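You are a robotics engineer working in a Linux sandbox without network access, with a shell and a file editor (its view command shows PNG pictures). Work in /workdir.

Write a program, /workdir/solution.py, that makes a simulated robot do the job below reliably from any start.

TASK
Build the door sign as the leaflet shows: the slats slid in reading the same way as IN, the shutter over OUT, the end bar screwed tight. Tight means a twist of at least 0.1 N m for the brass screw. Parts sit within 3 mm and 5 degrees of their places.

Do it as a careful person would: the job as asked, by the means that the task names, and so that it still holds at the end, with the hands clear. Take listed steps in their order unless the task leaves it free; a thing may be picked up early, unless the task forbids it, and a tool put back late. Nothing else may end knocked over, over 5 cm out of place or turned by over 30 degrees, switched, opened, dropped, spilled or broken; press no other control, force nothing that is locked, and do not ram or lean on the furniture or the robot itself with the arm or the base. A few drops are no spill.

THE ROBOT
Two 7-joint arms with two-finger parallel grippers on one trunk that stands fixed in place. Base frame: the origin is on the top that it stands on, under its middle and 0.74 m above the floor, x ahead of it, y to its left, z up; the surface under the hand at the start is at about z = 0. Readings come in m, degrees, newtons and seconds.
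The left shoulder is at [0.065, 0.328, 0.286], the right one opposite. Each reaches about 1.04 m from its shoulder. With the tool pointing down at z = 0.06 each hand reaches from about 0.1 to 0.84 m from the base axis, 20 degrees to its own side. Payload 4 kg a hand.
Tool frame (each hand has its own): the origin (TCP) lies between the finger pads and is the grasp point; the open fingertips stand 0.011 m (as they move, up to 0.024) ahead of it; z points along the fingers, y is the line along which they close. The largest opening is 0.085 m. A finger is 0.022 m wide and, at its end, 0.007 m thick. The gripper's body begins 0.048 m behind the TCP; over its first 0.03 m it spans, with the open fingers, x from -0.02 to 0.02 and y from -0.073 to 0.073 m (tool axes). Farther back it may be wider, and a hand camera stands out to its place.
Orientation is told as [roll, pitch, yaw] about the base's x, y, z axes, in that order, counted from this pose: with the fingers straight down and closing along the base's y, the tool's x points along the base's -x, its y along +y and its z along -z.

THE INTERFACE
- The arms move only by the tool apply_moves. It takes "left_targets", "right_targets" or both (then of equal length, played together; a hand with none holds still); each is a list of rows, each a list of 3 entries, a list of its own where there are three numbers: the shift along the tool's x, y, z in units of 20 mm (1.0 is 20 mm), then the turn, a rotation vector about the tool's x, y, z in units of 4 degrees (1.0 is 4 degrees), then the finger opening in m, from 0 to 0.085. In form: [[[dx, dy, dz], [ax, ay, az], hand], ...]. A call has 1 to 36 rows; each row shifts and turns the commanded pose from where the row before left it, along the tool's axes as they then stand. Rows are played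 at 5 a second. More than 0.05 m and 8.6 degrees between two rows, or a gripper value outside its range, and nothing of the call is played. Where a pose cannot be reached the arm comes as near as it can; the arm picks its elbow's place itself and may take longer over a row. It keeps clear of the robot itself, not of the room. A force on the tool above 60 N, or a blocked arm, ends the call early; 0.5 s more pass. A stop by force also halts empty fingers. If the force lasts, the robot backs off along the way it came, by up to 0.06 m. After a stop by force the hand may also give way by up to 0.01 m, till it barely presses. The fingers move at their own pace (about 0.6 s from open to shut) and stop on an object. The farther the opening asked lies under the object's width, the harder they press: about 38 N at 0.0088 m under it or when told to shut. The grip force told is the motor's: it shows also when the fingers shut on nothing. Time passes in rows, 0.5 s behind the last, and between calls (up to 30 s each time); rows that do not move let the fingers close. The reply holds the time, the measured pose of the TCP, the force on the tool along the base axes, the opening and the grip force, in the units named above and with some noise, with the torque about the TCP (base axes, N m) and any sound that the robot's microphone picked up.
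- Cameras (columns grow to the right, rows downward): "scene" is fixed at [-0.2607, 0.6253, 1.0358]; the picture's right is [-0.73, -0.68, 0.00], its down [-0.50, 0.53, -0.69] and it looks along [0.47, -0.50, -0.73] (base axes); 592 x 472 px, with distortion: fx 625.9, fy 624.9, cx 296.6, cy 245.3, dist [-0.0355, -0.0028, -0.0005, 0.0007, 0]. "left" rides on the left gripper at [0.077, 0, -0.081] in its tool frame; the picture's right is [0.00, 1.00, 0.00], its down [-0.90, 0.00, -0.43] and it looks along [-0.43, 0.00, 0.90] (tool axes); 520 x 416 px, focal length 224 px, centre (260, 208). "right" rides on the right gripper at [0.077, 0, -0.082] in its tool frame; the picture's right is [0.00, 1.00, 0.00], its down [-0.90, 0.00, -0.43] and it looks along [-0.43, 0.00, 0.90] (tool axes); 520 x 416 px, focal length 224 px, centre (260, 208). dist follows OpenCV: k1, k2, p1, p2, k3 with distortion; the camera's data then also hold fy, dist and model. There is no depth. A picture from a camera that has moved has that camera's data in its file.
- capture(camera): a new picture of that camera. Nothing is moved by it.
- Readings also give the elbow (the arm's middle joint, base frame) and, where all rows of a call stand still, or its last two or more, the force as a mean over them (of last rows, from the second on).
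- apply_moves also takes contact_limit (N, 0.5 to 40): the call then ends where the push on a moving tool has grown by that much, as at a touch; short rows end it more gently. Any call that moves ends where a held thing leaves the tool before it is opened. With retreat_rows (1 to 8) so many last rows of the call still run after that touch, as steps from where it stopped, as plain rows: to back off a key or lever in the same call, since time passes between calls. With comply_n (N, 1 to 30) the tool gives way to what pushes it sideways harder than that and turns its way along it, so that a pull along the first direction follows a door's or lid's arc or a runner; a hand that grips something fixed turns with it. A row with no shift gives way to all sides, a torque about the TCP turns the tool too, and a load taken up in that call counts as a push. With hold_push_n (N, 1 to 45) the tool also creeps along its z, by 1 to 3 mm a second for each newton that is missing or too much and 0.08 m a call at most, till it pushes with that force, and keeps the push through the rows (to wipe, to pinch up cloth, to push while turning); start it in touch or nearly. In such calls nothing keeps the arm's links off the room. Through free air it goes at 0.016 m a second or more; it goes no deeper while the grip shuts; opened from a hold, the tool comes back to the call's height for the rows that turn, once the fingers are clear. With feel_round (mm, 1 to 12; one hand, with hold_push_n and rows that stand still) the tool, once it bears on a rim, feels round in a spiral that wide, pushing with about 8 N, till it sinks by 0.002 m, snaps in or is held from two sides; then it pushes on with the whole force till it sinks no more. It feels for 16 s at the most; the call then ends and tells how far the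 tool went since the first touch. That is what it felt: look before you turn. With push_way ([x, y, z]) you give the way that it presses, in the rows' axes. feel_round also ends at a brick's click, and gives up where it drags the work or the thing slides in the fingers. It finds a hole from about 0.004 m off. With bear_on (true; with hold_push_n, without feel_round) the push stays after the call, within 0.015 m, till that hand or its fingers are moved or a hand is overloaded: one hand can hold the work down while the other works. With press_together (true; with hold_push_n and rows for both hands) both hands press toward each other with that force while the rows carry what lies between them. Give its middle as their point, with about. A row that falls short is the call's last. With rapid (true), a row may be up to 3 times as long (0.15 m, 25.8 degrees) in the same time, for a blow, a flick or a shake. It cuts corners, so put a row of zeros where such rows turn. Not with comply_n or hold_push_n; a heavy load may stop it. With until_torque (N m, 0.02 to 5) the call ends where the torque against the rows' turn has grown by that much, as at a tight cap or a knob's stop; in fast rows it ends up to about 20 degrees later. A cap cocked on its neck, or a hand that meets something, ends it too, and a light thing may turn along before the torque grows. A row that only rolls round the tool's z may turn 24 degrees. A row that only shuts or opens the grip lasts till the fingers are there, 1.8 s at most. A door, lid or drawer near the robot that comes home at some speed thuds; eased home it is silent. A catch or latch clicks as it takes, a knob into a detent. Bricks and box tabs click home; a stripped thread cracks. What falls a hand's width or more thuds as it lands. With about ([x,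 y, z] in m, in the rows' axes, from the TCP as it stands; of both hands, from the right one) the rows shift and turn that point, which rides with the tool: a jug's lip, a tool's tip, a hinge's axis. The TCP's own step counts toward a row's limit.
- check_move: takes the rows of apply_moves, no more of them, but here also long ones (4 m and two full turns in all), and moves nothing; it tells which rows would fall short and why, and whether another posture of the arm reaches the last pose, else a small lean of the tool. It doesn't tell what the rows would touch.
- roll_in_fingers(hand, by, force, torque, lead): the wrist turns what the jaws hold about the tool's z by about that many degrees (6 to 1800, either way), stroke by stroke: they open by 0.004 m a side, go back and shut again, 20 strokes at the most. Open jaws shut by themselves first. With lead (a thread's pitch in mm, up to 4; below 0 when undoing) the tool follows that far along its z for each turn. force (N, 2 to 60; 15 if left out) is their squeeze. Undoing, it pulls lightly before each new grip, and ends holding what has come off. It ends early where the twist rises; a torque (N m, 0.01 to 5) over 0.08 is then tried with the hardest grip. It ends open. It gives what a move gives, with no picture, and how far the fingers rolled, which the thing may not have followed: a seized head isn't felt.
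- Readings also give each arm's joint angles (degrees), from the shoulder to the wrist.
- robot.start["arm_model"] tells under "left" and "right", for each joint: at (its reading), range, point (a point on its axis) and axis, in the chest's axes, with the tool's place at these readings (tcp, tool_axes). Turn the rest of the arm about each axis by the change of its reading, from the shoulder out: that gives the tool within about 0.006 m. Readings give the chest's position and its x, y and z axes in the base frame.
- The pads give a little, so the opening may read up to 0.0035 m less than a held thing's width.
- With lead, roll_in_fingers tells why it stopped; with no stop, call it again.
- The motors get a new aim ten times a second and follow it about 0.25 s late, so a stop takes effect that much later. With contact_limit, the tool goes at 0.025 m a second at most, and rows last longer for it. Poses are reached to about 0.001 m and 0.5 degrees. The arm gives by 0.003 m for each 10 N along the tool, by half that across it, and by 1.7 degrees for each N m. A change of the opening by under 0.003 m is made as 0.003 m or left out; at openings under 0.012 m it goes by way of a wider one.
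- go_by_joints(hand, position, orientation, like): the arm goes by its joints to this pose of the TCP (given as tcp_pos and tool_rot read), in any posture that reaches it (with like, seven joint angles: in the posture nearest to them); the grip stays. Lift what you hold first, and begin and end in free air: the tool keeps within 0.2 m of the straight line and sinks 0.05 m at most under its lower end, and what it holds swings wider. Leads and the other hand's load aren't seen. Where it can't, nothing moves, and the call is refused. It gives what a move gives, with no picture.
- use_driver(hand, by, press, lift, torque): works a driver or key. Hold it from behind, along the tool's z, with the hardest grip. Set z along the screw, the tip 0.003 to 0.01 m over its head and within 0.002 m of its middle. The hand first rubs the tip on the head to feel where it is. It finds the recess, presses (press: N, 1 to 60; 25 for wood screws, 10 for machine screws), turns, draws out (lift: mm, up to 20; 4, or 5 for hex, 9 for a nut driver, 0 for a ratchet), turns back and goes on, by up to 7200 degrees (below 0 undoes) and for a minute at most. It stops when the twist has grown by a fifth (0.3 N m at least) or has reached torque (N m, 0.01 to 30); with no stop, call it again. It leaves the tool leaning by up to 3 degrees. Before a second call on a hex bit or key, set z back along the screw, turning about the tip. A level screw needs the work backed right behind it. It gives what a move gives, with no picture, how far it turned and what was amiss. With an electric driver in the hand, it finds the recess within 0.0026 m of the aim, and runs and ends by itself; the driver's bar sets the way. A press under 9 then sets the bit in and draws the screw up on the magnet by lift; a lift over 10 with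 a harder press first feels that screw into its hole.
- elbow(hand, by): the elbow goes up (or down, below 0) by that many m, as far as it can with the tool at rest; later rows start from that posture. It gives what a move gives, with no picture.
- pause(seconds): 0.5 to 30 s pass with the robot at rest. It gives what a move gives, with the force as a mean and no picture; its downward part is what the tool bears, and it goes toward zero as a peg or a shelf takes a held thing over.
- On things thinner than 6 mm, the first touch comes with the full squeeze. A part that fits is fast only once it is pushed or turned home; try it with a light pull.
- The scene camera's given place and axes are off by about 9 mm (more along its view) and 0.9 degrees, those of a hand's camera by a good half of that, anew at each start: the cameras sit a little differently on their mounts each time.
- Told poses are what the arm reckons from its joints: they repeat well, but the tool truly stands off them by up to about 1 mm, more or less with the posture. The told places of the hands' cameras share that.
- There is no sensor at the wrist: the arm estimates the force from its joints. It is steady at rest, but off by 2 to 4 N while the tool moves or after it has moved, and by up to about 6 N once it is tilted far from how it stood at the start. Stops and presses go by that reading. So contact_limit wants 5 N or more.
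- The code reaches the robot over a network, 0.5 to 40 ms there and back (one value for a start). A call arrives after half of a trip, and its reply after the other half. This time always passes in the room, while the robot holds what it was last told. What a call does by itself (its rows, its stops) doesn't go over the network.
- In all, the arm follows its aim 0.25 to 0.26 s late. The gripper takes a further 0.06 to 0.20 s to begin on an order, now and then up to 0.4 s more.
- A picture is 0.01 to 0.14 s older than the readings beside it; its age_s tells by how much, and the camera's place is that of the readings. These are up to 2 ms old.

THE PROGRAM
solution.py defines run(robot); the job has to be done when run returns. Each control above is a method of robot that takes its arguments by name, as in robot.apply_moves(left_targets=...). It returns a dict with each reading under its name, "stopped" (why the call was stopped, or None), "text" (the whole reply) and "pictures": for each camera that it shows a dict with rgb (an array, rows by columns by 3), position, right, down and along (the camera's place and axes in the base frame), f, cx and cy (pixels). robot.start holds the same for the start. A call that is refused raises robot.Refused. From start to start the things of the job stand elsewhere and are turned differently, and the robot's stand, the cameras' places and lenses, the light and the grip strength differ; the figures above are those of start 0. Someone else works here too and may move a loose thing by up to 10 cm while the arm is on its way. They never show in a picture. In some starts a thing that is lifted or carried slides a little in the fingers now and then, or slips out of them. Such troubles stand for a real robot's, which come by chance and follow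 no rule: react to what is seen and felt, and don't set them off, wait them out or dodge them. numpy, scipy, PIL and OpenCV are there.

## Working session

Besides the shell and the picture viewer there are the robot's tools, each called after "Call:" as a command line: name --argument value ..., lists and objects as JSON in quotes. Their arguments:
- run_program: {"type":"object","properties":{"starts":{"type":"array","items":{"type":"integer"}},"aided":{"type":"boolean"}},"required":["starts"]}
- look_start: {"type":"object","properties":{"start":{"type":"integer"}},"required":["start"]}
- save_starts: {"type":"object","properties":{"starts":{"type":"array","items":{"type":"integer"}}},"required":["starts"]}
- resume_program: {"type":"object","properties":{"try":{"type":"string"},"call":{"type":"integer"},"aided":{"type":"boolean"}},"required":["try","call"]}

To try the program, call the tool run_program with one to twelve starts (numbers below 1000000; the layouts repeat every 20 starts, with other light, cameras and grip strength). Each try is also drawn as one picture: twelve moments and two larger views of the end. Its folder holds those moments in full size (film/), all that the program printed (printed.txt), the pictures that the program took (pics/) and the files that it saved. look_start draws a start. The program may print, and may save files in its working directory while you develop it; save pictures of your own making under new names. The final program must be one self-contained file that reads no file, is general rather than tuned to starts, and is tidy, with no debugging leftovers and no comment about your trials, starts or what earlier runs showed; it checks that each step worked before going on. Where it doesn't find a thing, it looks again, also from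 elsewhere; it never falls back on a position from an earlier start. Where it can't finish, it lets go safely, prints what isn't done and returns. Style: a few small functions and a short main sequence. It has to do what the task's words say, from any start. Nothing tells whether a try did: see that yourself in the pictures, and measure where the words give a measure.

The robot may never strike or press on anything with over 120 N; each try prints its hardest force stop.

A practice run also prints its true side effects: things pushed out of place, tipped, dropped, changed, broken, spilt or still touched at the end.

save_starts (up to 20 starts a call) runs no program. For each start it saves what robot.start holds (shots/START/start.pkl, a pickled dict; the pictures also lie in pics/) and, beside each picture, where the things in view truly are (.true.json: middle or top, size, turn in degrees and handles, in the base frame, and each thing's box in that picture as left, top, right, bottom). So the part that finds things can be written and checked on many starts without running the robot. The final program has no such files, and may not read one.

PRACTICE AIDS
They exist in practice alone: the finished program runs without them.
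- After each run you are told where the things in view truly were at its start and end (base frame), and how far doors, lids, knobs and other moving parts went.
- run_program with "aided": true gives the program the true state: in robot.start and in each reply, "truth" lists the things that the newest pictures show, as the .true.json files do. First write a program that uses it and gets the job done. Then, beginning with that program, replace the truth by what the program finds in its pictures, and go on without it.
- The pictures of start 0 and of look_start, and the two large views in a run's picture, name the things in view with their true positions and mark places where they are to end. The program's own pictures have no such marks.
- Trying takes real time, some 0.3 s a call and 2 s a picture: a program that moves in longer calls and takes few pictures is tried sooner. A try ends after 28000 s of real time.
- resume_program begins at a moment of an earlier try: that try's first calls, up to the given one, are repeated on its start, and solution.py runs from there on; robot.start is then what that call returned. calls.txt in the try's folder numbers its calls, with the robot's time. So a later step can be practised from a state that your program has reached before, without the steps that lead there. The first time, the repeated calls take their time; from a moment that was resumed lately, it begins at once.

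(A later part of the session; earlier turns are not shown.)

View /workdir/pics/a.png

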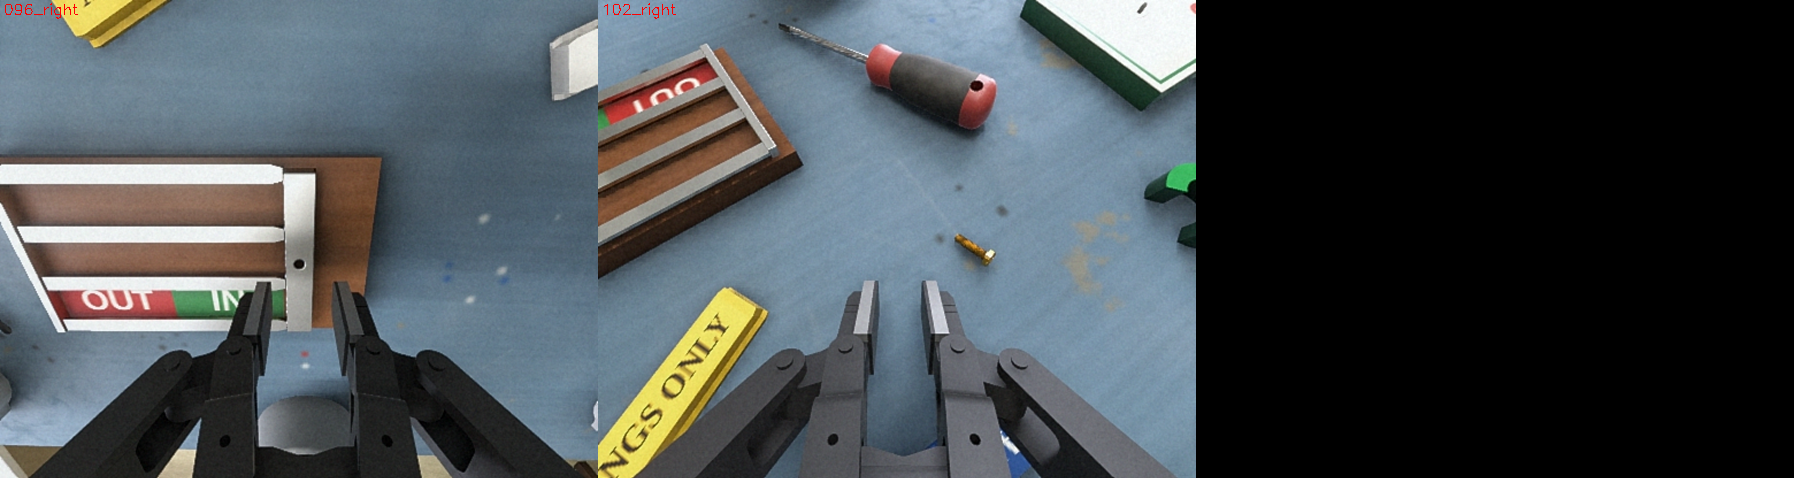

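```bash
cd /workdir; ls; ls runs; cat dev/arm0.py; cat solution.py | tail -80
```

```text
dev
mont.py
pics
runs
shots
solution.py
start0
tab.py
002_start1
003_start0
004_start0
005_start0
006_start0
007_start0
008_start0
009_start0
010_start0
import numpy as np, cv2, pickle
from scipy.spatial.transform import Rotation as Rot
import builtins
LOG=open('log.txt','w')
def print(*a): builtins.print(*a,file=LOG,flush=True)
R0=np.diag([-1.,1.,-1.])
def rpy(r,p,y): return Rot.from_euler('xyz',[r,p,y],degrees=True).as_matrix()@R0
def tip(w): return .0106+.057*(np.cos(np.arcsin(.65-(.0425-w/2)/.057))-.76)
class Arm:
    def __init__(s,robot,h):
        s.r=robot; s.h=h; s.last=robot.start; s.w=min(.085,s.get('grip_width')); s.p,s.R=s.pose()
    def get(s,k): return s.last[s.h+'_'+k]
    def pose(s): return np.array(s.get('tcp_pos'),float), rpy(*s.get('tool_rot'))
    def show(s,tag=''):
        p,R=s.pose(); print(tag,s.h[0],np.round(p*1e3,1),'err',np.round((p-s.p)*1e3,1),np.round(np.degrees(Rot.from_matrix(R@s.R.T).as_rotvec()),1),'F',s.get('ft_force'),'M',s.get('moment'),'w',s.get('grip_width'),s.get('gripper_force'),'q',np.round(s.get('joint angles')).astype(int),'t',s.last['time'],(s.last['stopped'] or '')[:70],[v for k,v in s.last.items() if 'sound' in k or 'heard' in k])
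    def go(s,p=None,R=None,w=None,step=.04,ang=8,still=0,tag='',**kw):
        p=s.p if p is None else np.array(p,float); R=s.R if R is None else R; s.w=s.w if w is None else w
        rv=Rot.from_matrix(s.R.T@R).as_rotvec(); n=max(1,int(np.ceil(max(np.linalg.norm(p-s.p)/step,np.degrees(np.linalg.norm(rv))/ang))))
        rows=[];Q=s.R
        for i in range(n):
            rows.append([(Q.T@(p-s.p)/n/.02).tolist(),(np.degrees(rv)/n/4).tolist(),s.w]); Q=Q@Rot.from_rotvec(rv/n).as_matrix()
        rows+=[[[0,0,0],[0,0,0],s.w]]*still
        s.p,s.R=p,R
        for i in range(0,len(rows),36):
            s.last=s.r.apply_moves(**{s.h+'_targets':rows[i:i+36]},**kw)
            if s.last['stopped']: break
        s.show(tag)
        if s.last['stopped'] or np.linalg.norm(s.pose()[0]-p)>.008 or 'hold_push_n' in kw: s.p,s.R=s.pose()
    def by(s,d,**kw): s.go(s.p+np.array(d),**kw)
    def fine(s,p,R=None,n=3,tag='',**kw):
        R=s.R if R is None else R; p0=s.pose()[0]
        for i in range(1,n+1):
            m,M=s.pose(); e=m-s.p if i>1 else 0*m; E=M@s.R.T if i>1 else np.eye(3)
            s.go(p0+(np.array(p)-p0)*i/n-np.clip(e,-.001,.001),E.T@R,step=.003,tag='#',**kw)
        m,M=s.pose(); print(tag,'FINE',np.round((m-p)*1e3,2),np.round(np.degrees(Rot.from_matrix(M@R.T).as_rotvec()),2),s.get('ft_force'))
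    def cap(s,c=None):
        s.last=s.r.capture(camera=c or s.h); return s.last['pictures'][c or s.h]
    def truth(s,*names):
        for t in s.last.get('truth',[]):
            if t['name'] in names: print('   TRUE',*[v for k,v in t.items() if k not in('size','box')])
    def thing(s,n): return [t for t in s.last['truth'] if t['name']==n][0]
def frame(x,y,a):
    a=np.radians(a); return lambda u,v,z: np.array([x+u*np.cos(a)-v*np.sin(a),y+u*np.sin(a)+v*np.cos(a),z])
import numpy as np, cv2, pickle
from scipy.spatial.transform import Rotation as Rot
import builtins
LOG=open('log.txt','w')
def print(*a): builtins.print(*a,file=LOG,flush=True)
R0=np.diag([-1.,1.,-1.])
def rpy(r,p,y): return Rot.from_euler('xyz',[r,p,y],degrees=True).as_matrix()@R0
def tip(w): return .0106+.057*(np.cos(np.arcsin(.65-(.0425-w/2)/.057))-.76)
class Arm:
    def __init__(s,robot,h):
        s.r=robot; s.h=h; s.last=robot.start; s.w=min(.085,s.get('grip_width')); s.p,s.R=s.pose()
    def get(s,k): return s.last[s.h+'_'+k]
    def pose(s): return np.array(s.get('tcp_pos'),float), rpy(*s.get('tool_rot'))
    def show(s,tag=''):
        p,R=s.pose(); print(tag,s.h[0],np.round(p*1e3,1),'err',np.round((p-s.p)*1e3,1),np.round(np.degrees(Rot.from_matrix(R@s.R.T).as_rotvec()),1),'F',s.get('ft_force'),'M',s.get('moment'),'w',s.get('grip_width'),s.get('gripper_force'),'q',np.round(s.get('joint angles')).astype(int),'t',s.last['time'],(s.last['stopped'] or '')[:70],[v for k,v in s.last.items() if 'sound' in k or 'heard' in k])
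    def go(s,p=None,R=None,w=None,step=.04,ang=8,still=0,tag='',**kw):
        p=s.p if p is None else np.array(p,float); R=s.R if R is None else R; s.w=s.w if w is None else w
        rv=Rot.from_matrix(s.R.T@R).as_rotvec(); n=max(1,int(np.ceil(max(np.linalg.norm(p-s.p)/step,np.degrees(np.linalg.norm(rv))/ang))))
        rows=[];Q=s.R
        for i in range(n):
            rows.append([(Q.T@(p-s.p)/n/.02).tolist(),(np.degrees(rv)/n/4).tolist(),s.w]); Q=Q@Rot.from_rotvec(rv/n).as_matrix()
        rows+=[[[0,0,0],[0,0,0],s.w]]*still
        s.p,s.R=p,R
        for i in range(0,len(rows),36):
            s.last=s.r.apply_moves(**{s.h+'_targets':rows[i:i+36]},**kw)
            if s.last['stopped']: break
        s.show(tag)
        if s.last['stopped'] or np.linalg.norm(s.pose()[0]-p)>.008 or 'hold_push_n' in kw: s.p,s.R=s.pose()
    def by(s,d,**kw): s.go(s.p+np.array(d),**kw)
    def fine(s,p,R=None,n=3,tag='',**kw):
        R=s.R if R is None else R; p0=s.pose()[0]
        for i in range(1,n+1):
            m,M=s.pose(); e=m-s.p if i>1 else 0*m; E=M@s.R.T if i>1 else np.eye(3)
            s.go(p0+(np.array(p)-p0)*i/n-np.clip(e,-.001,.001),E.T@R,step=.003,tag='#',**kw)
        m,M=s.pose(); print(tag,'FINE',np.round((m-p)*1e3,2),np.round(np.degrees(Rot.from_matrix(M@R.T).as_rotvec()),2),s.get('ft_force'))
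    def cap(s,c=None):
        s.last=s.r.capture(camera=c or s.h); return s.last['pictures'][c or s.h]
    def truth(s,*names):
        for t in s.last.get('truth',[]):
            if t['name'] in names: print('   TRUE',*[v for k,v in t.items() if k not in('size','box')])
    def thing(s,n): return [t for t in s.last['truth'] if t['name']==n][0]
def frame(x,y,a):
    a=np.radians(a); return lambda u,v,z: np.array([x+u*np.cos(a)-v*np.sin(a),y+u*np.sin(a)+v*np.cos(a),z])
RC=Rot.from_euler('xyz',[-25.45,0,90],degrees=True).as_matrix()
def findscrew(a,near):
    p=a.cap(); t,R=a.pose(); o=t+R@np.array([.08115,-.00153,-.08314]); Rc=R@RC@Rot.from_rotvec(np.radians([.62,-.03,.03])).as_matrix()
    im=p['rgb'].astype(float); m=((im[...,0]-im[...,2])/(im[...,0]+im[...,2]+10)>.25).astype('u1')
    n,lab,st,c=cv2.connectedComponentsWithStats(m); best=None
    for i in range(1,n):
        v,u=np.nonzero(lab==i); d=np.c_[(u-259.5)/224.2,(v-207.5)/224.2,np.ones(len(u))]@Rc.T; X=(o+d*((.0038-o[2])/d[:,2:]))[:,:2]
        if len(X)<40 or np.linalg.norm(X.mean(0)-near)>.1: continue
        ax=np.linalg.svd(X-X.mean(0),full_matrices=False)[2][0]; s=(X-X.mean(0))@ax
        if not .02<np.ptp(s)<.032: continue
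        if s.max()<-s.min(): ax=-ax; s=-s
        c=X.mean(0)+ax*(s.max()+s.min())/2; print('screw',c,np.degrees(np.arctan2(ax[1],ax[0])),np.ptp(s)); best=c[0],c[1],np.degrees(np.arctan2(ax[1],ax[0]))
    return best
def run(robot):
    l=Arm(robot,'left'); a=Arm(robot,'right')
    yaw=-87.97; B=frame(.2099,.0842,yaw); S=frame(.382,.208,147)
    a.go(a.p+[0,0,.1],w=.022)
    R=rpy(0,45,-33); head=np.array([-.008,0,.0212])
    a.go(S(-.011,0,.15)-R@head,rpy(0,20,-100)); a.go(S(-.011,0,.1)-R@head,R); a.go(S(-.011,0,.02)-R@head,R)
    s=findscrew(a,[.383,.269]); S=frame(*s); R=rpy(0,45,s[2]-180); a.by([0,0,.03]); a.go(S(-.011,0,.03)-R@head,R); s=findscrew(a,[.383,.269]); S=frame(*s); R=rpy(0,45,s[2]-180); a.go(S(-.011,0,.015)-R@head,R)
    a.go(S(-.011,0,.0)-R@head,R,step=.002,contact_limit=6,tag='touch'); print('head z',(a.pose()[0]+R@head)[2])
    a.by([0,0,.0012]); a.go(w=0,tag='shut'); a.truth('brass screw'); a.cap(); a.by([0,0,.06],step=.02); a.truth('brass screw'); a.cap()
    R=rpy(0,-37,-178)
    a.go(B(.07,0,.12)-R@head,rpy(0,0,-80)); a.go(B(.07,0,.09)-R@head,R); a.go(B(.07,0,.0263+.024+.004)-R@head,R); a.cap(); a.truth('brass screw','end bar'); print(B(.07,0,.0263+.004+.013))
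    a.by([0,0,-.012],step=.001,contact_limit=6,tag='in'); a.cap(); a.truth('brass screw','end bar','door sign board')
    a.go(w=.02); a.by([0,0,.05]); a.truth('brass screw','end bar','door sign board')
    R=rpy(0,0,-178); a.go(B(.07,0,.1),R); a.cap(); a.truth('brass screw')
```

```bash
cd /workdir; cat dev/geo.py; cat tab.py; python tab.py | head -150
```

```text
import pickle,cv2,numpy as np
from scipy.optimize import least_squares
from scipy.spatial.transform import Rotation as Rot
P=pickle.load(open('runs/004_start0/look.pkl','rb'))
RC=Rot.from_euler('xyz',[-25.45,0,90],degrees=True).as_matrix()
def cam(p,c):
    t,R=p['tcp']; Rc=np.array([p['right'],p['down'],p['along']]).T; R=Rc@RC.T
    return t+R@(np.array([.077,0,-.082])+c[:3]), Rc@Rot.from_rotvec(c[3:6]).as_matrix()
G=dict(x0=-.115,x1=.115,W=.062,H=.016,xp0=.0612,xp1=.0788,yp=.0562,xr=.0602,xr0=-.1,zr=.0216,pitch=.036,rw=.0053,xg=-.02,xs0=-.106,xs1=-.1,zs=.024,ys=.059,
  sl=.0795,sw=.0125,sz=.011,fw=.0153,fz=.003,bl=.056,bw=.0083,bz=.016,ul=.0395,uz=.011)
def segs(name,g):
    g=type('g',(),g); S=[]
    def add(a,b,inn,ch,vis=None): S.append((np.array(a),np.array(b),np.array(inn,float),ch,vis))
    if name=='b':
        for k in(-1.5,-.5,.5,1.5):
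            for s in(-1,1): add((-.095,k*g.pitch+s*g.rw,g.zr),(.05,k*g.pitch+s*g.rw,g.zr),(0,-s,0),'B','far')
            add((g.xr,k*g.pitch-.002,g.zr),(g.xr,k*g.pitch+.002,g.zr),(-1,0,0),'B','far')
        for s in(-1,1):
            add((.07,s*g.W,g.H),(.11,s*g.W,g.H),(0,-s,0),'W','far'); add((-.1,s*g.W,0),(.11,s*g.W,0),(0,-s,0),'W','near')
            add((.064,s*g.yp,g.H),(.076,s*g.yp,g.H),(0,s,0),'R')
        add((g.x1,-.058,g.H),(g.x1,.058,g.H),(-1,0,0),'W','far'); add((g.x1,-.058,0),(g.x1,.058,0),(-1,0,0),'W','near')
        add((g.xp1,-.05,g.H),(g.xp1,.05,g.H),(1,0,0),'R')
        add((g.xp0,-.01,g.H),(g.xp0,.01,g.H),(-1,0,0),'R')
        add((g.xg,-.044,g.H),(g.xg,-.028,g.H),(-1,0,0),'RG')
        add((g.xs0,-.055,g.zs),(g.xs0,.055,g.zs),(1,0,0),'L','far'); add((g.xs1,-.055,g.zs),(g.xs1,.055,g.zs),(-1,0,0),'B')
    if name=='y':
        for s in(-1,1):
            add((-.065,s*g.fw,g.fz),(.065,s*g.fw,g.fz),(0,-s,0),'W','far'); add((-.065,s*g.fw,0),(.065,s*g.fw,0),(0,-s,0),'W','near')
            add((s*g.sl,-.009,g.sz),(s*g.sl,.009,g.sz),(-s,0,0),'W','far')
            add((-.065,s*g.sw,g.sz),(.065,s*g.sw,g.sz),(0,-s,0),'W2','vfar');add((-.065,s*g.sw,g.sz),(.065,s*g.sw,g.sz),(0,-s,0),'L','vnear')
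    if name=='e':
        for s in(-1,1):
            add((-.05,s*g.bw,g.bz),(.05,s*g.bw,g.bz),(0,-s,0),'R'); add((s*g.bl,-.006,g.bz),(s*g.bl,.006,g.bz),(-s,0,0),'R')
    return S
def chan(im,ch):
    R,Gn,B=[im[...,i].astype('f4') for i in range(3)]
    return dict(B=B,R=R,L=(R+Gn+B)/3,W=255*np.clip((R-B)/(R+B+20),-.15,.25),W2=255*np.clip((R-B)/(R+B+20),-.15,.25),RG=R-Gn)[ch]
use=[('b_top','b'),('b_top2','b'),('b_mouth','b'),('b_mouth2','b'),('b_mouth3','b'),('y_top','y'),('y_side','y'),('y_end','y'),('e_top','e'),('e_side','e'),('s_side','e'),('s_end','b')]
keys=list(G); off=dict(b=6,y=9,e=12)
v=np.r_[-.0027,-.0015,-.0035,np.radians([.79,0,-.1]),.2097,.083,np.radians(-87.8),.373,.062,np.radians(118),.478,-.025,np.radians(97),[G[k] for k in keys]]
def proj(v,n,o,X):
    x,y,a=v[off[o]:off[o]+3]; Rb=Rot.from_euler('z',a).as_matrix(); c,R=cam(P[n],v); q=(X@Rb.T+[x,y,0]-c)@R
    return q[:,:2]/q[:,2:]*224.2+[259.5,207.5], (c-[x,y,0])@Rb
v[:3]=RC@np.array([-1.47,-2.75,-3.28])*1e-3
v0=v.copy()
for it,rng in enumerate((6,4,3,2,2)):
    obs=[]
    for n,o in use:
        im=P[n]['rgb']; dark=cv2.dilate(cv2.morphologyEx((im.max(2)<60).astype('u1'),cv2.MORPH_OPEN,np.ones((7,7))),np.ones((21,21)))
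        for i,(a,b,inn,ch,vis) in enumerate(segs(o,dict(zip(keys,v[15:])))):
            t=np.linspace(0,1,max(3,int(np.linalg.norm(b-a)/.004)))[:,None]; X=a+(b-a)*t
            uv,c=proj(v,n,o,X); d=(c-X[0])@inn/(c-X[0])[2]
            if vis=='far' and not(-.02<d<(.3 if o=='y' and abs(inn[1]) else 9)) or vis=='near' and d>-.3 or vis=='vfar' and d<.6 or vis=='vnear' and d>-.5: continue
            tg=uv[-1]-uv[0]; nn=np.array([-tg[1],tg[0]])/np.linalg.norm(tg); nn*=np.sign(nn@(proj(v,n,o,X+inn*1e-3)[0]-uv)[0])
            s=np.arange(-rng-1,rng+1.1,.25); m=(uv[:,None]+s[:,None]*nn).astype('f4')
            pr=cv2.remap(cv2.GaussianBlur(chan(im,ch),(0,0),.6),m[...,0],m[...,1],cv2.INTER_CUBIC); g=pr[:,8:]-pr[:,:-8]; k=g.argmax(1)
            ok=(g.max(1)>12)&(k>0)&(k<g.shape[1]-1)&(uv>8).all(1)&(uv<[512,408]).all(1)
            ok&=dark[np.clip(uv[:,1].astype(int),0,415),np.clip(uv[:,0].astype(int),0,519)]==0
            if ok.any(): obs.append((n,o,i,t[ok],nn,(uv@nn+s[4:-4][k])[ok]))
    def res(v):
        g=dict(zip(keys,v[15:])); S={o:segs(o,g) for o in off}
        return np.concatenate([proj(v,n,o,S[o][i][0]+(S[o][i][1]-S[o][i][0])*t)[0]@nn-m for n,o,i,t,nn,m in obs]+[(v-v0)[15:]*300,[(g['x1']-.115)*1e4]])
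    s=least_squares(res,v,x_scale=1e-3,loss='soft_l1',f_scale=.3,max_nfev=8); v=s.x
    print(it,len(s.fun),np.median(abs(s.fun)))
print(np.round(v[:3]*1e3,2),np.round(np.degrees(v[3:6]),2),v[6:15]); print(dict(zip(keys,np.round(v[15:]*1e3,2).tolist())))
np.save('dev/v1.npy',v)
import json,pickle,glob,sys
import numpy as np
for i in range(20):
    s=pickle.load(open(f'shots/{i}/start.pkl','rb'))
    T={}
    for f in glob.glob(f'shots/{i}/pics/*.true.json'):
        for t in json.load(open(f))['things']: T[t['name']]=t
    print('==',i,'L',s['left_tcp_pos'],s['left_tool_rot'],'R',s['right_tcp_pos'],s['right_tool_rot'],'cam',s['pictures']['scene']['position'], s['pictures']['scene']['rgb'].shape,s['pictures']['left']['rgb'].shape,s['pictures']['left']['f'],s['pictures']['right']['f'], s['chest position'])
    for n,t in T.items():
        if n.startswith('letter'): continue
        print('   ',n.ljust(20),t['centre'],t.get('yaw'),t.get('tilt'),t.get('handles',''), ('' if 'size' in t else t))
== 0 L [0.3626, 0.2823, 0.3278] [0.1, 0.0, -0.1] R [0.4443, -0.1181, 0.2448] [0.0, 0.0, 0.0] cam [-0.2607  0.6253  1.0358] (472, 592, 3) (416, 520, 3) 224.2 224.2 [-0.0002, -0.0001, 0.2858]
    door sign board      [0.21, 0.083, 0.012] -88.0 0  
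    name slat            [0.468, 0.16, 0.006] -90.0 0  
    hours slat           [0.373, 0.062, 0.006] 118.0 0  
    shutter              [0.34, -0.152, 0.011] 117.0 0  
    end bar              [0.478, -0.025, 0.008] 7.0 0  
    brass screw          [0.382, 0.208, 0.004] 147.0 82  
    screw holder         [0.418, -0.135, 0.009] -90.0 0  
    leaflet              [0.632, 0.07, 0.133] -90.0 0  
    cross screwdriver    [0.218, 0.29, 0.015] -156.0 0 [[0.27, 0.313, 0.015]] 
    mug                  [0.65, -0.31, 0.048] 130.0 0 [[0.616, -0.269, 0.056]] 
== 1 L [0.5434, -0.0034, 0.3484] [-0.1, 0.0, 0.2] R [0.1702, -0.6622, 0.3249] [0.0, 0.0, 0.0] cam [-0.1817 -1.5211  0.8526] (472, 592, 3) (416, 520, 3) 224.2 224.2 [0.0, 0.0, 0.2858]
    door sign board      [0.157, -0.571, 0.012] 113.0 0  
    name slat            [0.436, -0.445, 0.006] -104.0 0  
    hours slat           [0.306, -0.578, 0.006] -82.0 0  
    shutter              [0.432, -0.586, 0.011] -5.0 0  
    end bar              [0.325, -0.424, 0.008] 134.0 0  
    brass screw          [0.398, -0.844, 0.004] -90.0 82  
    steel parts dish     [0.64, 0.08, 0.021] 90.0 0  
    insulating tape      [0.66, -0.09, 0.01] 90.0 0  
    screw holder         [0.418, -0.735, 0.009] -90.0 0  
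    name board           [0.298, 0.08, 0.013] -90.0 0  
== 2 L [0.3896, 0.2446, 0.3222] [0.0, 0.0, 0.0] R [0.446, -0.1153, 0.2444] [0.0, -0.1, -0.1] cam [-0.6059 -0.3712  0.7914] (472, 592, 3) (416, 520, 3) 224.2 224.2 [-0.0, 0.0002, 0.2857]
    door sign board      [0.196, 0.098, 0.012] 43.0 0  
    name slat            [0.377, -0.029, 0.006] -132.0 0  
    hours slat           [0.328, 0.067, 0.006] -146.0 0  
    shutter              [0.08, -0.117, 0.011] -76.0 0  
    end bar              [0.204, -0.158, 0.008] -121.0 0  
    brass screw          [0.008, -0.08, 0.004] 68.0 82  
    leaflet              [0.425, -0.185, 0.133] -135.0 0  
    cross screwdriver    [0.351, 0.273, 0.015] 121.0 0 [[0.38, 0.224, 0.015]] 
    screw holder         [0.129, -0.179, 0.009] -135.0 0  
    insulating tape      [0.757, 0.106, 0.01] 45.0 0  
== 3 L [0.4492, 0.3057, 0.2654] [0.0, 0.0, 0.0] R [0.4304, -0.1622, 0.3311] [0.0, 0.0, 0.0] cam [-0.1481  0.4718  0.8062] (472, 592, 3) (416, 520, 3) 224.2 224.2 [0.0, -0.0001, 0.2858]
    door sign board      [0.171, 0.112, 0.012] -99.0 0  
    name slat            [0.422, 0.196, 0.006] -89.0 0  
    hours slat           [0.323, 0.123, 0.006] -89.0 0  
    shutter              [0.401, -0.046, 0.011] 158.0 0  
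    end bar              [0.282, -0.24, 0.008] -100.0 0  
    brass screw          [0.324, -0.079, 0.004] -169.0 82  
    leaflet              [0.57, 0.134, 0.133] -92.0 0  
    screw holder         [0.368, -0.135, 0.009] -90.0 0  
    cross screwdriver    [0.227, 0.342, 0.015] 176.0 0 [[0.284, 0.338, 0.015]] 
    insulating tape      [0.61, 0.51, 0.01] 90.0 0  
    mug                  [0.6, -0.31, 0.048] 130.0 0 [[0.566, -0.269, 0.056]] 
== 4 L [0.4995, 0.3699, 0.2962] [0.0, 0.0, 0.0] R [0.3727, -0.0479, 0.2894] [-0.1, -0.2, 0.1] cam [-0.1526 -0.3517  0.7778] (472, 592, 3) (416, 520, 3) 224.2 224.2 [-0.0001, 0.0001, 0.2859]
    door sign board      [0.248, 0.118, 0.012] -105.0 0  
    name slat            [0.471, 0.143, 0.006] -94.0 0  
    hours slat           [0.38, 0.18, 0.006] -87.0 0  
    shutter              [0.264, -0.073, 0.011] 113.0 0  
    end bar              [0.365, -0.112, 0.008] -177.0 0  
    brass screw          [0.352, -0.223, 0.004] 44.0 82  
    screw holder         [0.418, -0.135, 0.009] -90.0 0  
    leaflet              [0.626, 0.01, 0.133] -91.0 0  
    insulating tape      [0.66, 0.51, 0.01] 90.0 0  
    cross screwdriver    [0.234, 0.342, 0.015] -144.0 0 [[0.28, 0.375, 0.015]] 
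    steel parts dish     [0.64, 0.68, 0.021] 90.0 0  
== 5 L [0.3756, -0.0187, 0.2456] [0.0, 0.0, 0.0] R [0.4531, -0.6051, 0.2614] [0.0, 0.0, 0.0] cam [-0.6126 -0.997   0.8216] (472, 592, 3) (416, 520, 3) 224.2 224.2 [0.0001, 0.0, 0.2859]
    door sign board      [0.158, -0.128, 0.012] -79.0 0  
    name slat            [0.373, 0.074, 0.006] -101.0 0  
    hours slat           [0.189, 0.079, 0.006] -46.0 0  
    shutter              [0.356, -0.141, 0.011] -113.0 0  
    end bar              [0.428, -0.329, 0.008] 137.0 0  
    brass screw          [0.222, -0.299, 0.004] 21.0 82  
    leaflet              [0.568, 0.035, 0.133] -93.0 0  
    screw holder         [0.368, -0.235, 0.009] -90.0 0  
    mug                  [0.6, -0.41, 0.048] 130.0 0 [[0.566, -0.369, 0.056]] 
    cross screwdriver    [0.221, 0.203, 0.015] 174.0 0 [[0.278, 0.197, 0.015]] 
== 6 L [0.4043, 0.3637, 0.3103] [0.0, 0.0, 0.1] R [0.3754, -0.0242, 0.2672] [0.0, 0.0, 0.1] cam [-0.087   0.713   1.1308] (472, 592, 3) (416, 520, 3) 224.2 224.2 [-0.0001, -0.0, 0.2858]
    door sign board      [0.246, 0.087, 0.012] -43.0 0  
    name slat            [0.494, 0.086, 0.006] -97.0 0  
    hours slat           [0.412, 0.172, 0.006] -90.0 0  
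    shutter              [0.241, -0.11, 0.011] 95.0 0  
    end bar              [0.421, -0.001, 0.008] -173.0 0  
    brass screw          [0.49, -0.159, 0.004] 61.0 82  
    screw holder         [0.418, -0.135, 0.009] -90.0 0  
    leaflet              [0.632, 0.07, 0.133] -90.0 0  
    cross screwdriver    [0.237, 0.31, 0.015] -168.0 0 [[0.292, 0.322, 0.015]] 
    insulating tape      [0.66, 0.51, 0.01] 90.0 0  
== 7 L [0.4488, 0.0986, 0.2705] [0.0, 0.0, 0.0] R [0.4686, -0.4074, 0.2705] [0.0, 0.0, 0.1] cam [-0.0994  0.3259  0.8254] (472, 592, 3) (416, 520, 3) 224.2 224.2 [-0.0003, 0.0001, 0.286]
    door sign board      [0.194, 0.005, 0.012] -113.0 0  
    name slat            [0.408, 0.035, 0.006] -92.0 0  
    hours slat           [0.355, -0.053, 0.006] -90.0 0  
    shutter              [0.463, -0.299, 0.011] -94.0 0  
    end bar              [0.159, -0.2, 0.008] 15.0 0  
    brass screw          [0.329, -0.178, 0.004] 157.0 82  
    leaflet              [0.582, -0.03, 0.133] -90.0 0  
    mug                  [0.6, -0.41, 0.048] 130.0 0 [[0.566, -0.369, 0.056]] 
    screw holder         [0.368, -0.235, 0.009] -90.0 0  
    cross screwdriver    [0.231, 0.215, 0.015] 158.0 0 [[0.283, 0.194, 0.015]] 
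    insulating tape      [0.61, 0.41, 0.01] 90.0 0  
== 8 L [0.4807, 0.2533, 0.252] [0.0, 0.0, 0.0] R [0.4477, -0.1041, 0.3] [0.0, 0.0, 0.0] cam [-0.0284  0.5075  0.7666] (472, 592, 3) (416, 520, 3) 224.2 224.2 [-0.0, 0.0, 0.2858]
    door sign board      [0.237, 0.114, 0.012] -44.0 0  
    name slat            [0.489, 0.055, 0.006] 87.0 0  
    hours slat           [0.431, 0.213, 0.006] -93.0 0  
    shutter              [0.178, -0.135, 0.011] 107.0 0  
    end bar              [0.327, -0.24, 0.008] -143.0 0  
    brass screw          [0.404, -0.043, 0.004] -77.0 82  
    leaflet              [0.635, 0.096, 0.133] -90.0 0  
    screw holder         [0.418, -0.135, 0.009] -90.0 0  
    cross screwdriver    [0.268, 0.346, 0.015] -145.0 0 [[0.314, 0.378, 0.015]] 
    insulating tape      [0.66, 0.51, 0.01] 90.0 0  
    mug                  [0.65, -0.31, 0.048] 130.0 0 [[0.616, -0.269, 0.056]] 
== 9 L [0.4321, 0.1566, 0.2623] [0.0, 0.0, 0.0] R [0.5157, -0.2925, 0.2762] [0.0, -0.1, 0.0] cam [-0.3739 -1.1029  1.2092] (472, 592, 3) (416, 520, 3) 224.2 224.2 [-0.0001, 0.0001, 0.286]
    door sign board      [0.2, 0.006, 0.012] 59.0 0  
    name slat            [0.465, 0.142, 0.006] 104.0 0  
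    hours slat           [0.383, 0.068, 0.006] -89.0 0  
    shutter              [0.28, -0.307, 0.011] 117.0 0  
    end bar              [0.48, -0.132, 0.008] 12.0 0  
    brass screw          [0.442, 0.002, 0.004] 28.0 82  
    mug                  [0.65, -0.36, 0.048] 130.0 0 [[0.616, -0.319, 0.056]] 
    cross screwdriver    [0.295, 0.234, 0.015] 180.0 0 [[0.351, 0.234, 0.015]] 
    leaflet              [0.632, 0.02, 0.133] -90.0 0  
    screw holder         [0.418, -0.185, 0.009] -90.0 0  
    light switch rocker  [0.736, -0.35, 0.553] None None [[0.736, -0.35, 0.533]] {'name': 'light switch rocker', 'centre': [0.736, -0.35, 0.553], 'handles': [[0.736, -0.35, 0.533]], 'moves': 'turns', 'axis': [0.0, -1.0, 0.0], 'pivot': [0.737, -0.35, 0.553], 'now': 7.0, 'shut_open': [-7.0, 7.0]}
== 10 L [0.4962, 0.3885, 0.2722] [0.1, -0.1, 0.0] R [0.4533, -0.0792, 0.2932] [0.1, 0.0, -0.1] cam [-0.4079 -0.4798  0.9165] (472, 592, 3) (416, 520, 3) 224.2 224.2 [0.0001, 0.0001, 0.2858]
    door sign board      [0.216, 0.128, 0.012] 91.0 0  
    name slat            [0.435, 0.146, 0.006] -86.0 0  
    hours slat           [0.37, 0.138, 0.006] -84.0 0  
    shutter              [0.269, -0.05, 0.011] -139.0 0  
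    end bar              [0.385, -0.08, 0.008] 98.0 0  
    brass screw          [0.423, 0.008, 0.004] -145.0 82  
    leaflet              [0.582, 0.07, 0.133] -90.0 0  
    screw holder         [0.368, -0.135, 0.009] -90.0 0  
    insulating tape      [0.61, 0.51, 0.01] 90.0 0  
    cross screwdriver    [0.32, 0.297, 0.015] 179.0 0 [[0.377, 0.296, 0.015]] 
    mug                  [0.6, -0.31, 0.048] 130.0 0 [[0.566, -0.269, 0.056]] 
    steel parts dish     [0.59, 0.68, 0.021] 90.0 0  
== 11 L [0.4706, 0.2734, 0.302] [0.0, -0.2, 0.0] R [0.4517, -0.0857, 0.3147] [0.0, 0.0, 0.0] cam [-0.1118  0.3983  0.7893] (472, 592, 3) (416, 520, 3) 224.2 224.2 [-0.0001, 0.0, 0.2857]
    door sign board      [0.243, 0.131, 0.012] -104.0 0  
    name slat            [0.462, 0.129, 0.006] -86.0 0  
    hours slat           [0.373, 0.165, 0.006] -99.0 0  
    shutter              [0.307, -0.108, 0.011] -82.0 0  
    end bar              [0.335, -0.227, 0.008] 145.0 0  
    brass screw          [0.543, -0.194, 0.004] 66.0 82  
    cross screwdriver    [0.381, 0.303, 0.015] 178.0 0 [[0.438, 0.301, 0.015]] 
    screw holder         [0.418, -0.135, 0.009] -90.0 0  
    leaflet              [0.623, 0.075, 0.133] -92.0 0  
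    mug                  [0.65, -0.31, 0.048] 130.0 0 [[0.616, -0.269, 0.056]] 
    insulating tape      [0.66, 0.51, 0.01] 90.0 0  
== 12 L [0.3905, 0.2425, 0.3126] [-0.1, 0.0, 0.0] R [0.444, -0.1192, 0.3358] [0.0, 0.0, 0.1] cam [-0.1125  0.4103  0.7607] (472, 592, 3) (416, 520, 3) 224.2 224.2 [-0.0, 0.0002, 0.2859]
    door sign board      [0.255, 0.072, 0.012] -72.0 0  
    name slat            [0.454, 0.183, 0.006] 94.0 0  
    hours slat           [0.395, 0.161, 0.006] -91.0 0  
    shutter              [0.281, -0.16, 0.011] 117.0 0  
    end bar              [0.429, 0.007, 0.008] 80.0 0  
    brass screw          [0.367, -0.085, 0.004] 143.0 82  
    screw holder         [0.418, -0.135, 0.009] -90.0 0  
    cross screwdriver    [0.241, 0.289, 0.015] -156.0 0 [[0.293, 0.312, 0.015]] 
    leaflet              [0.628, 0.07, 0.133] -90.0 0  
```

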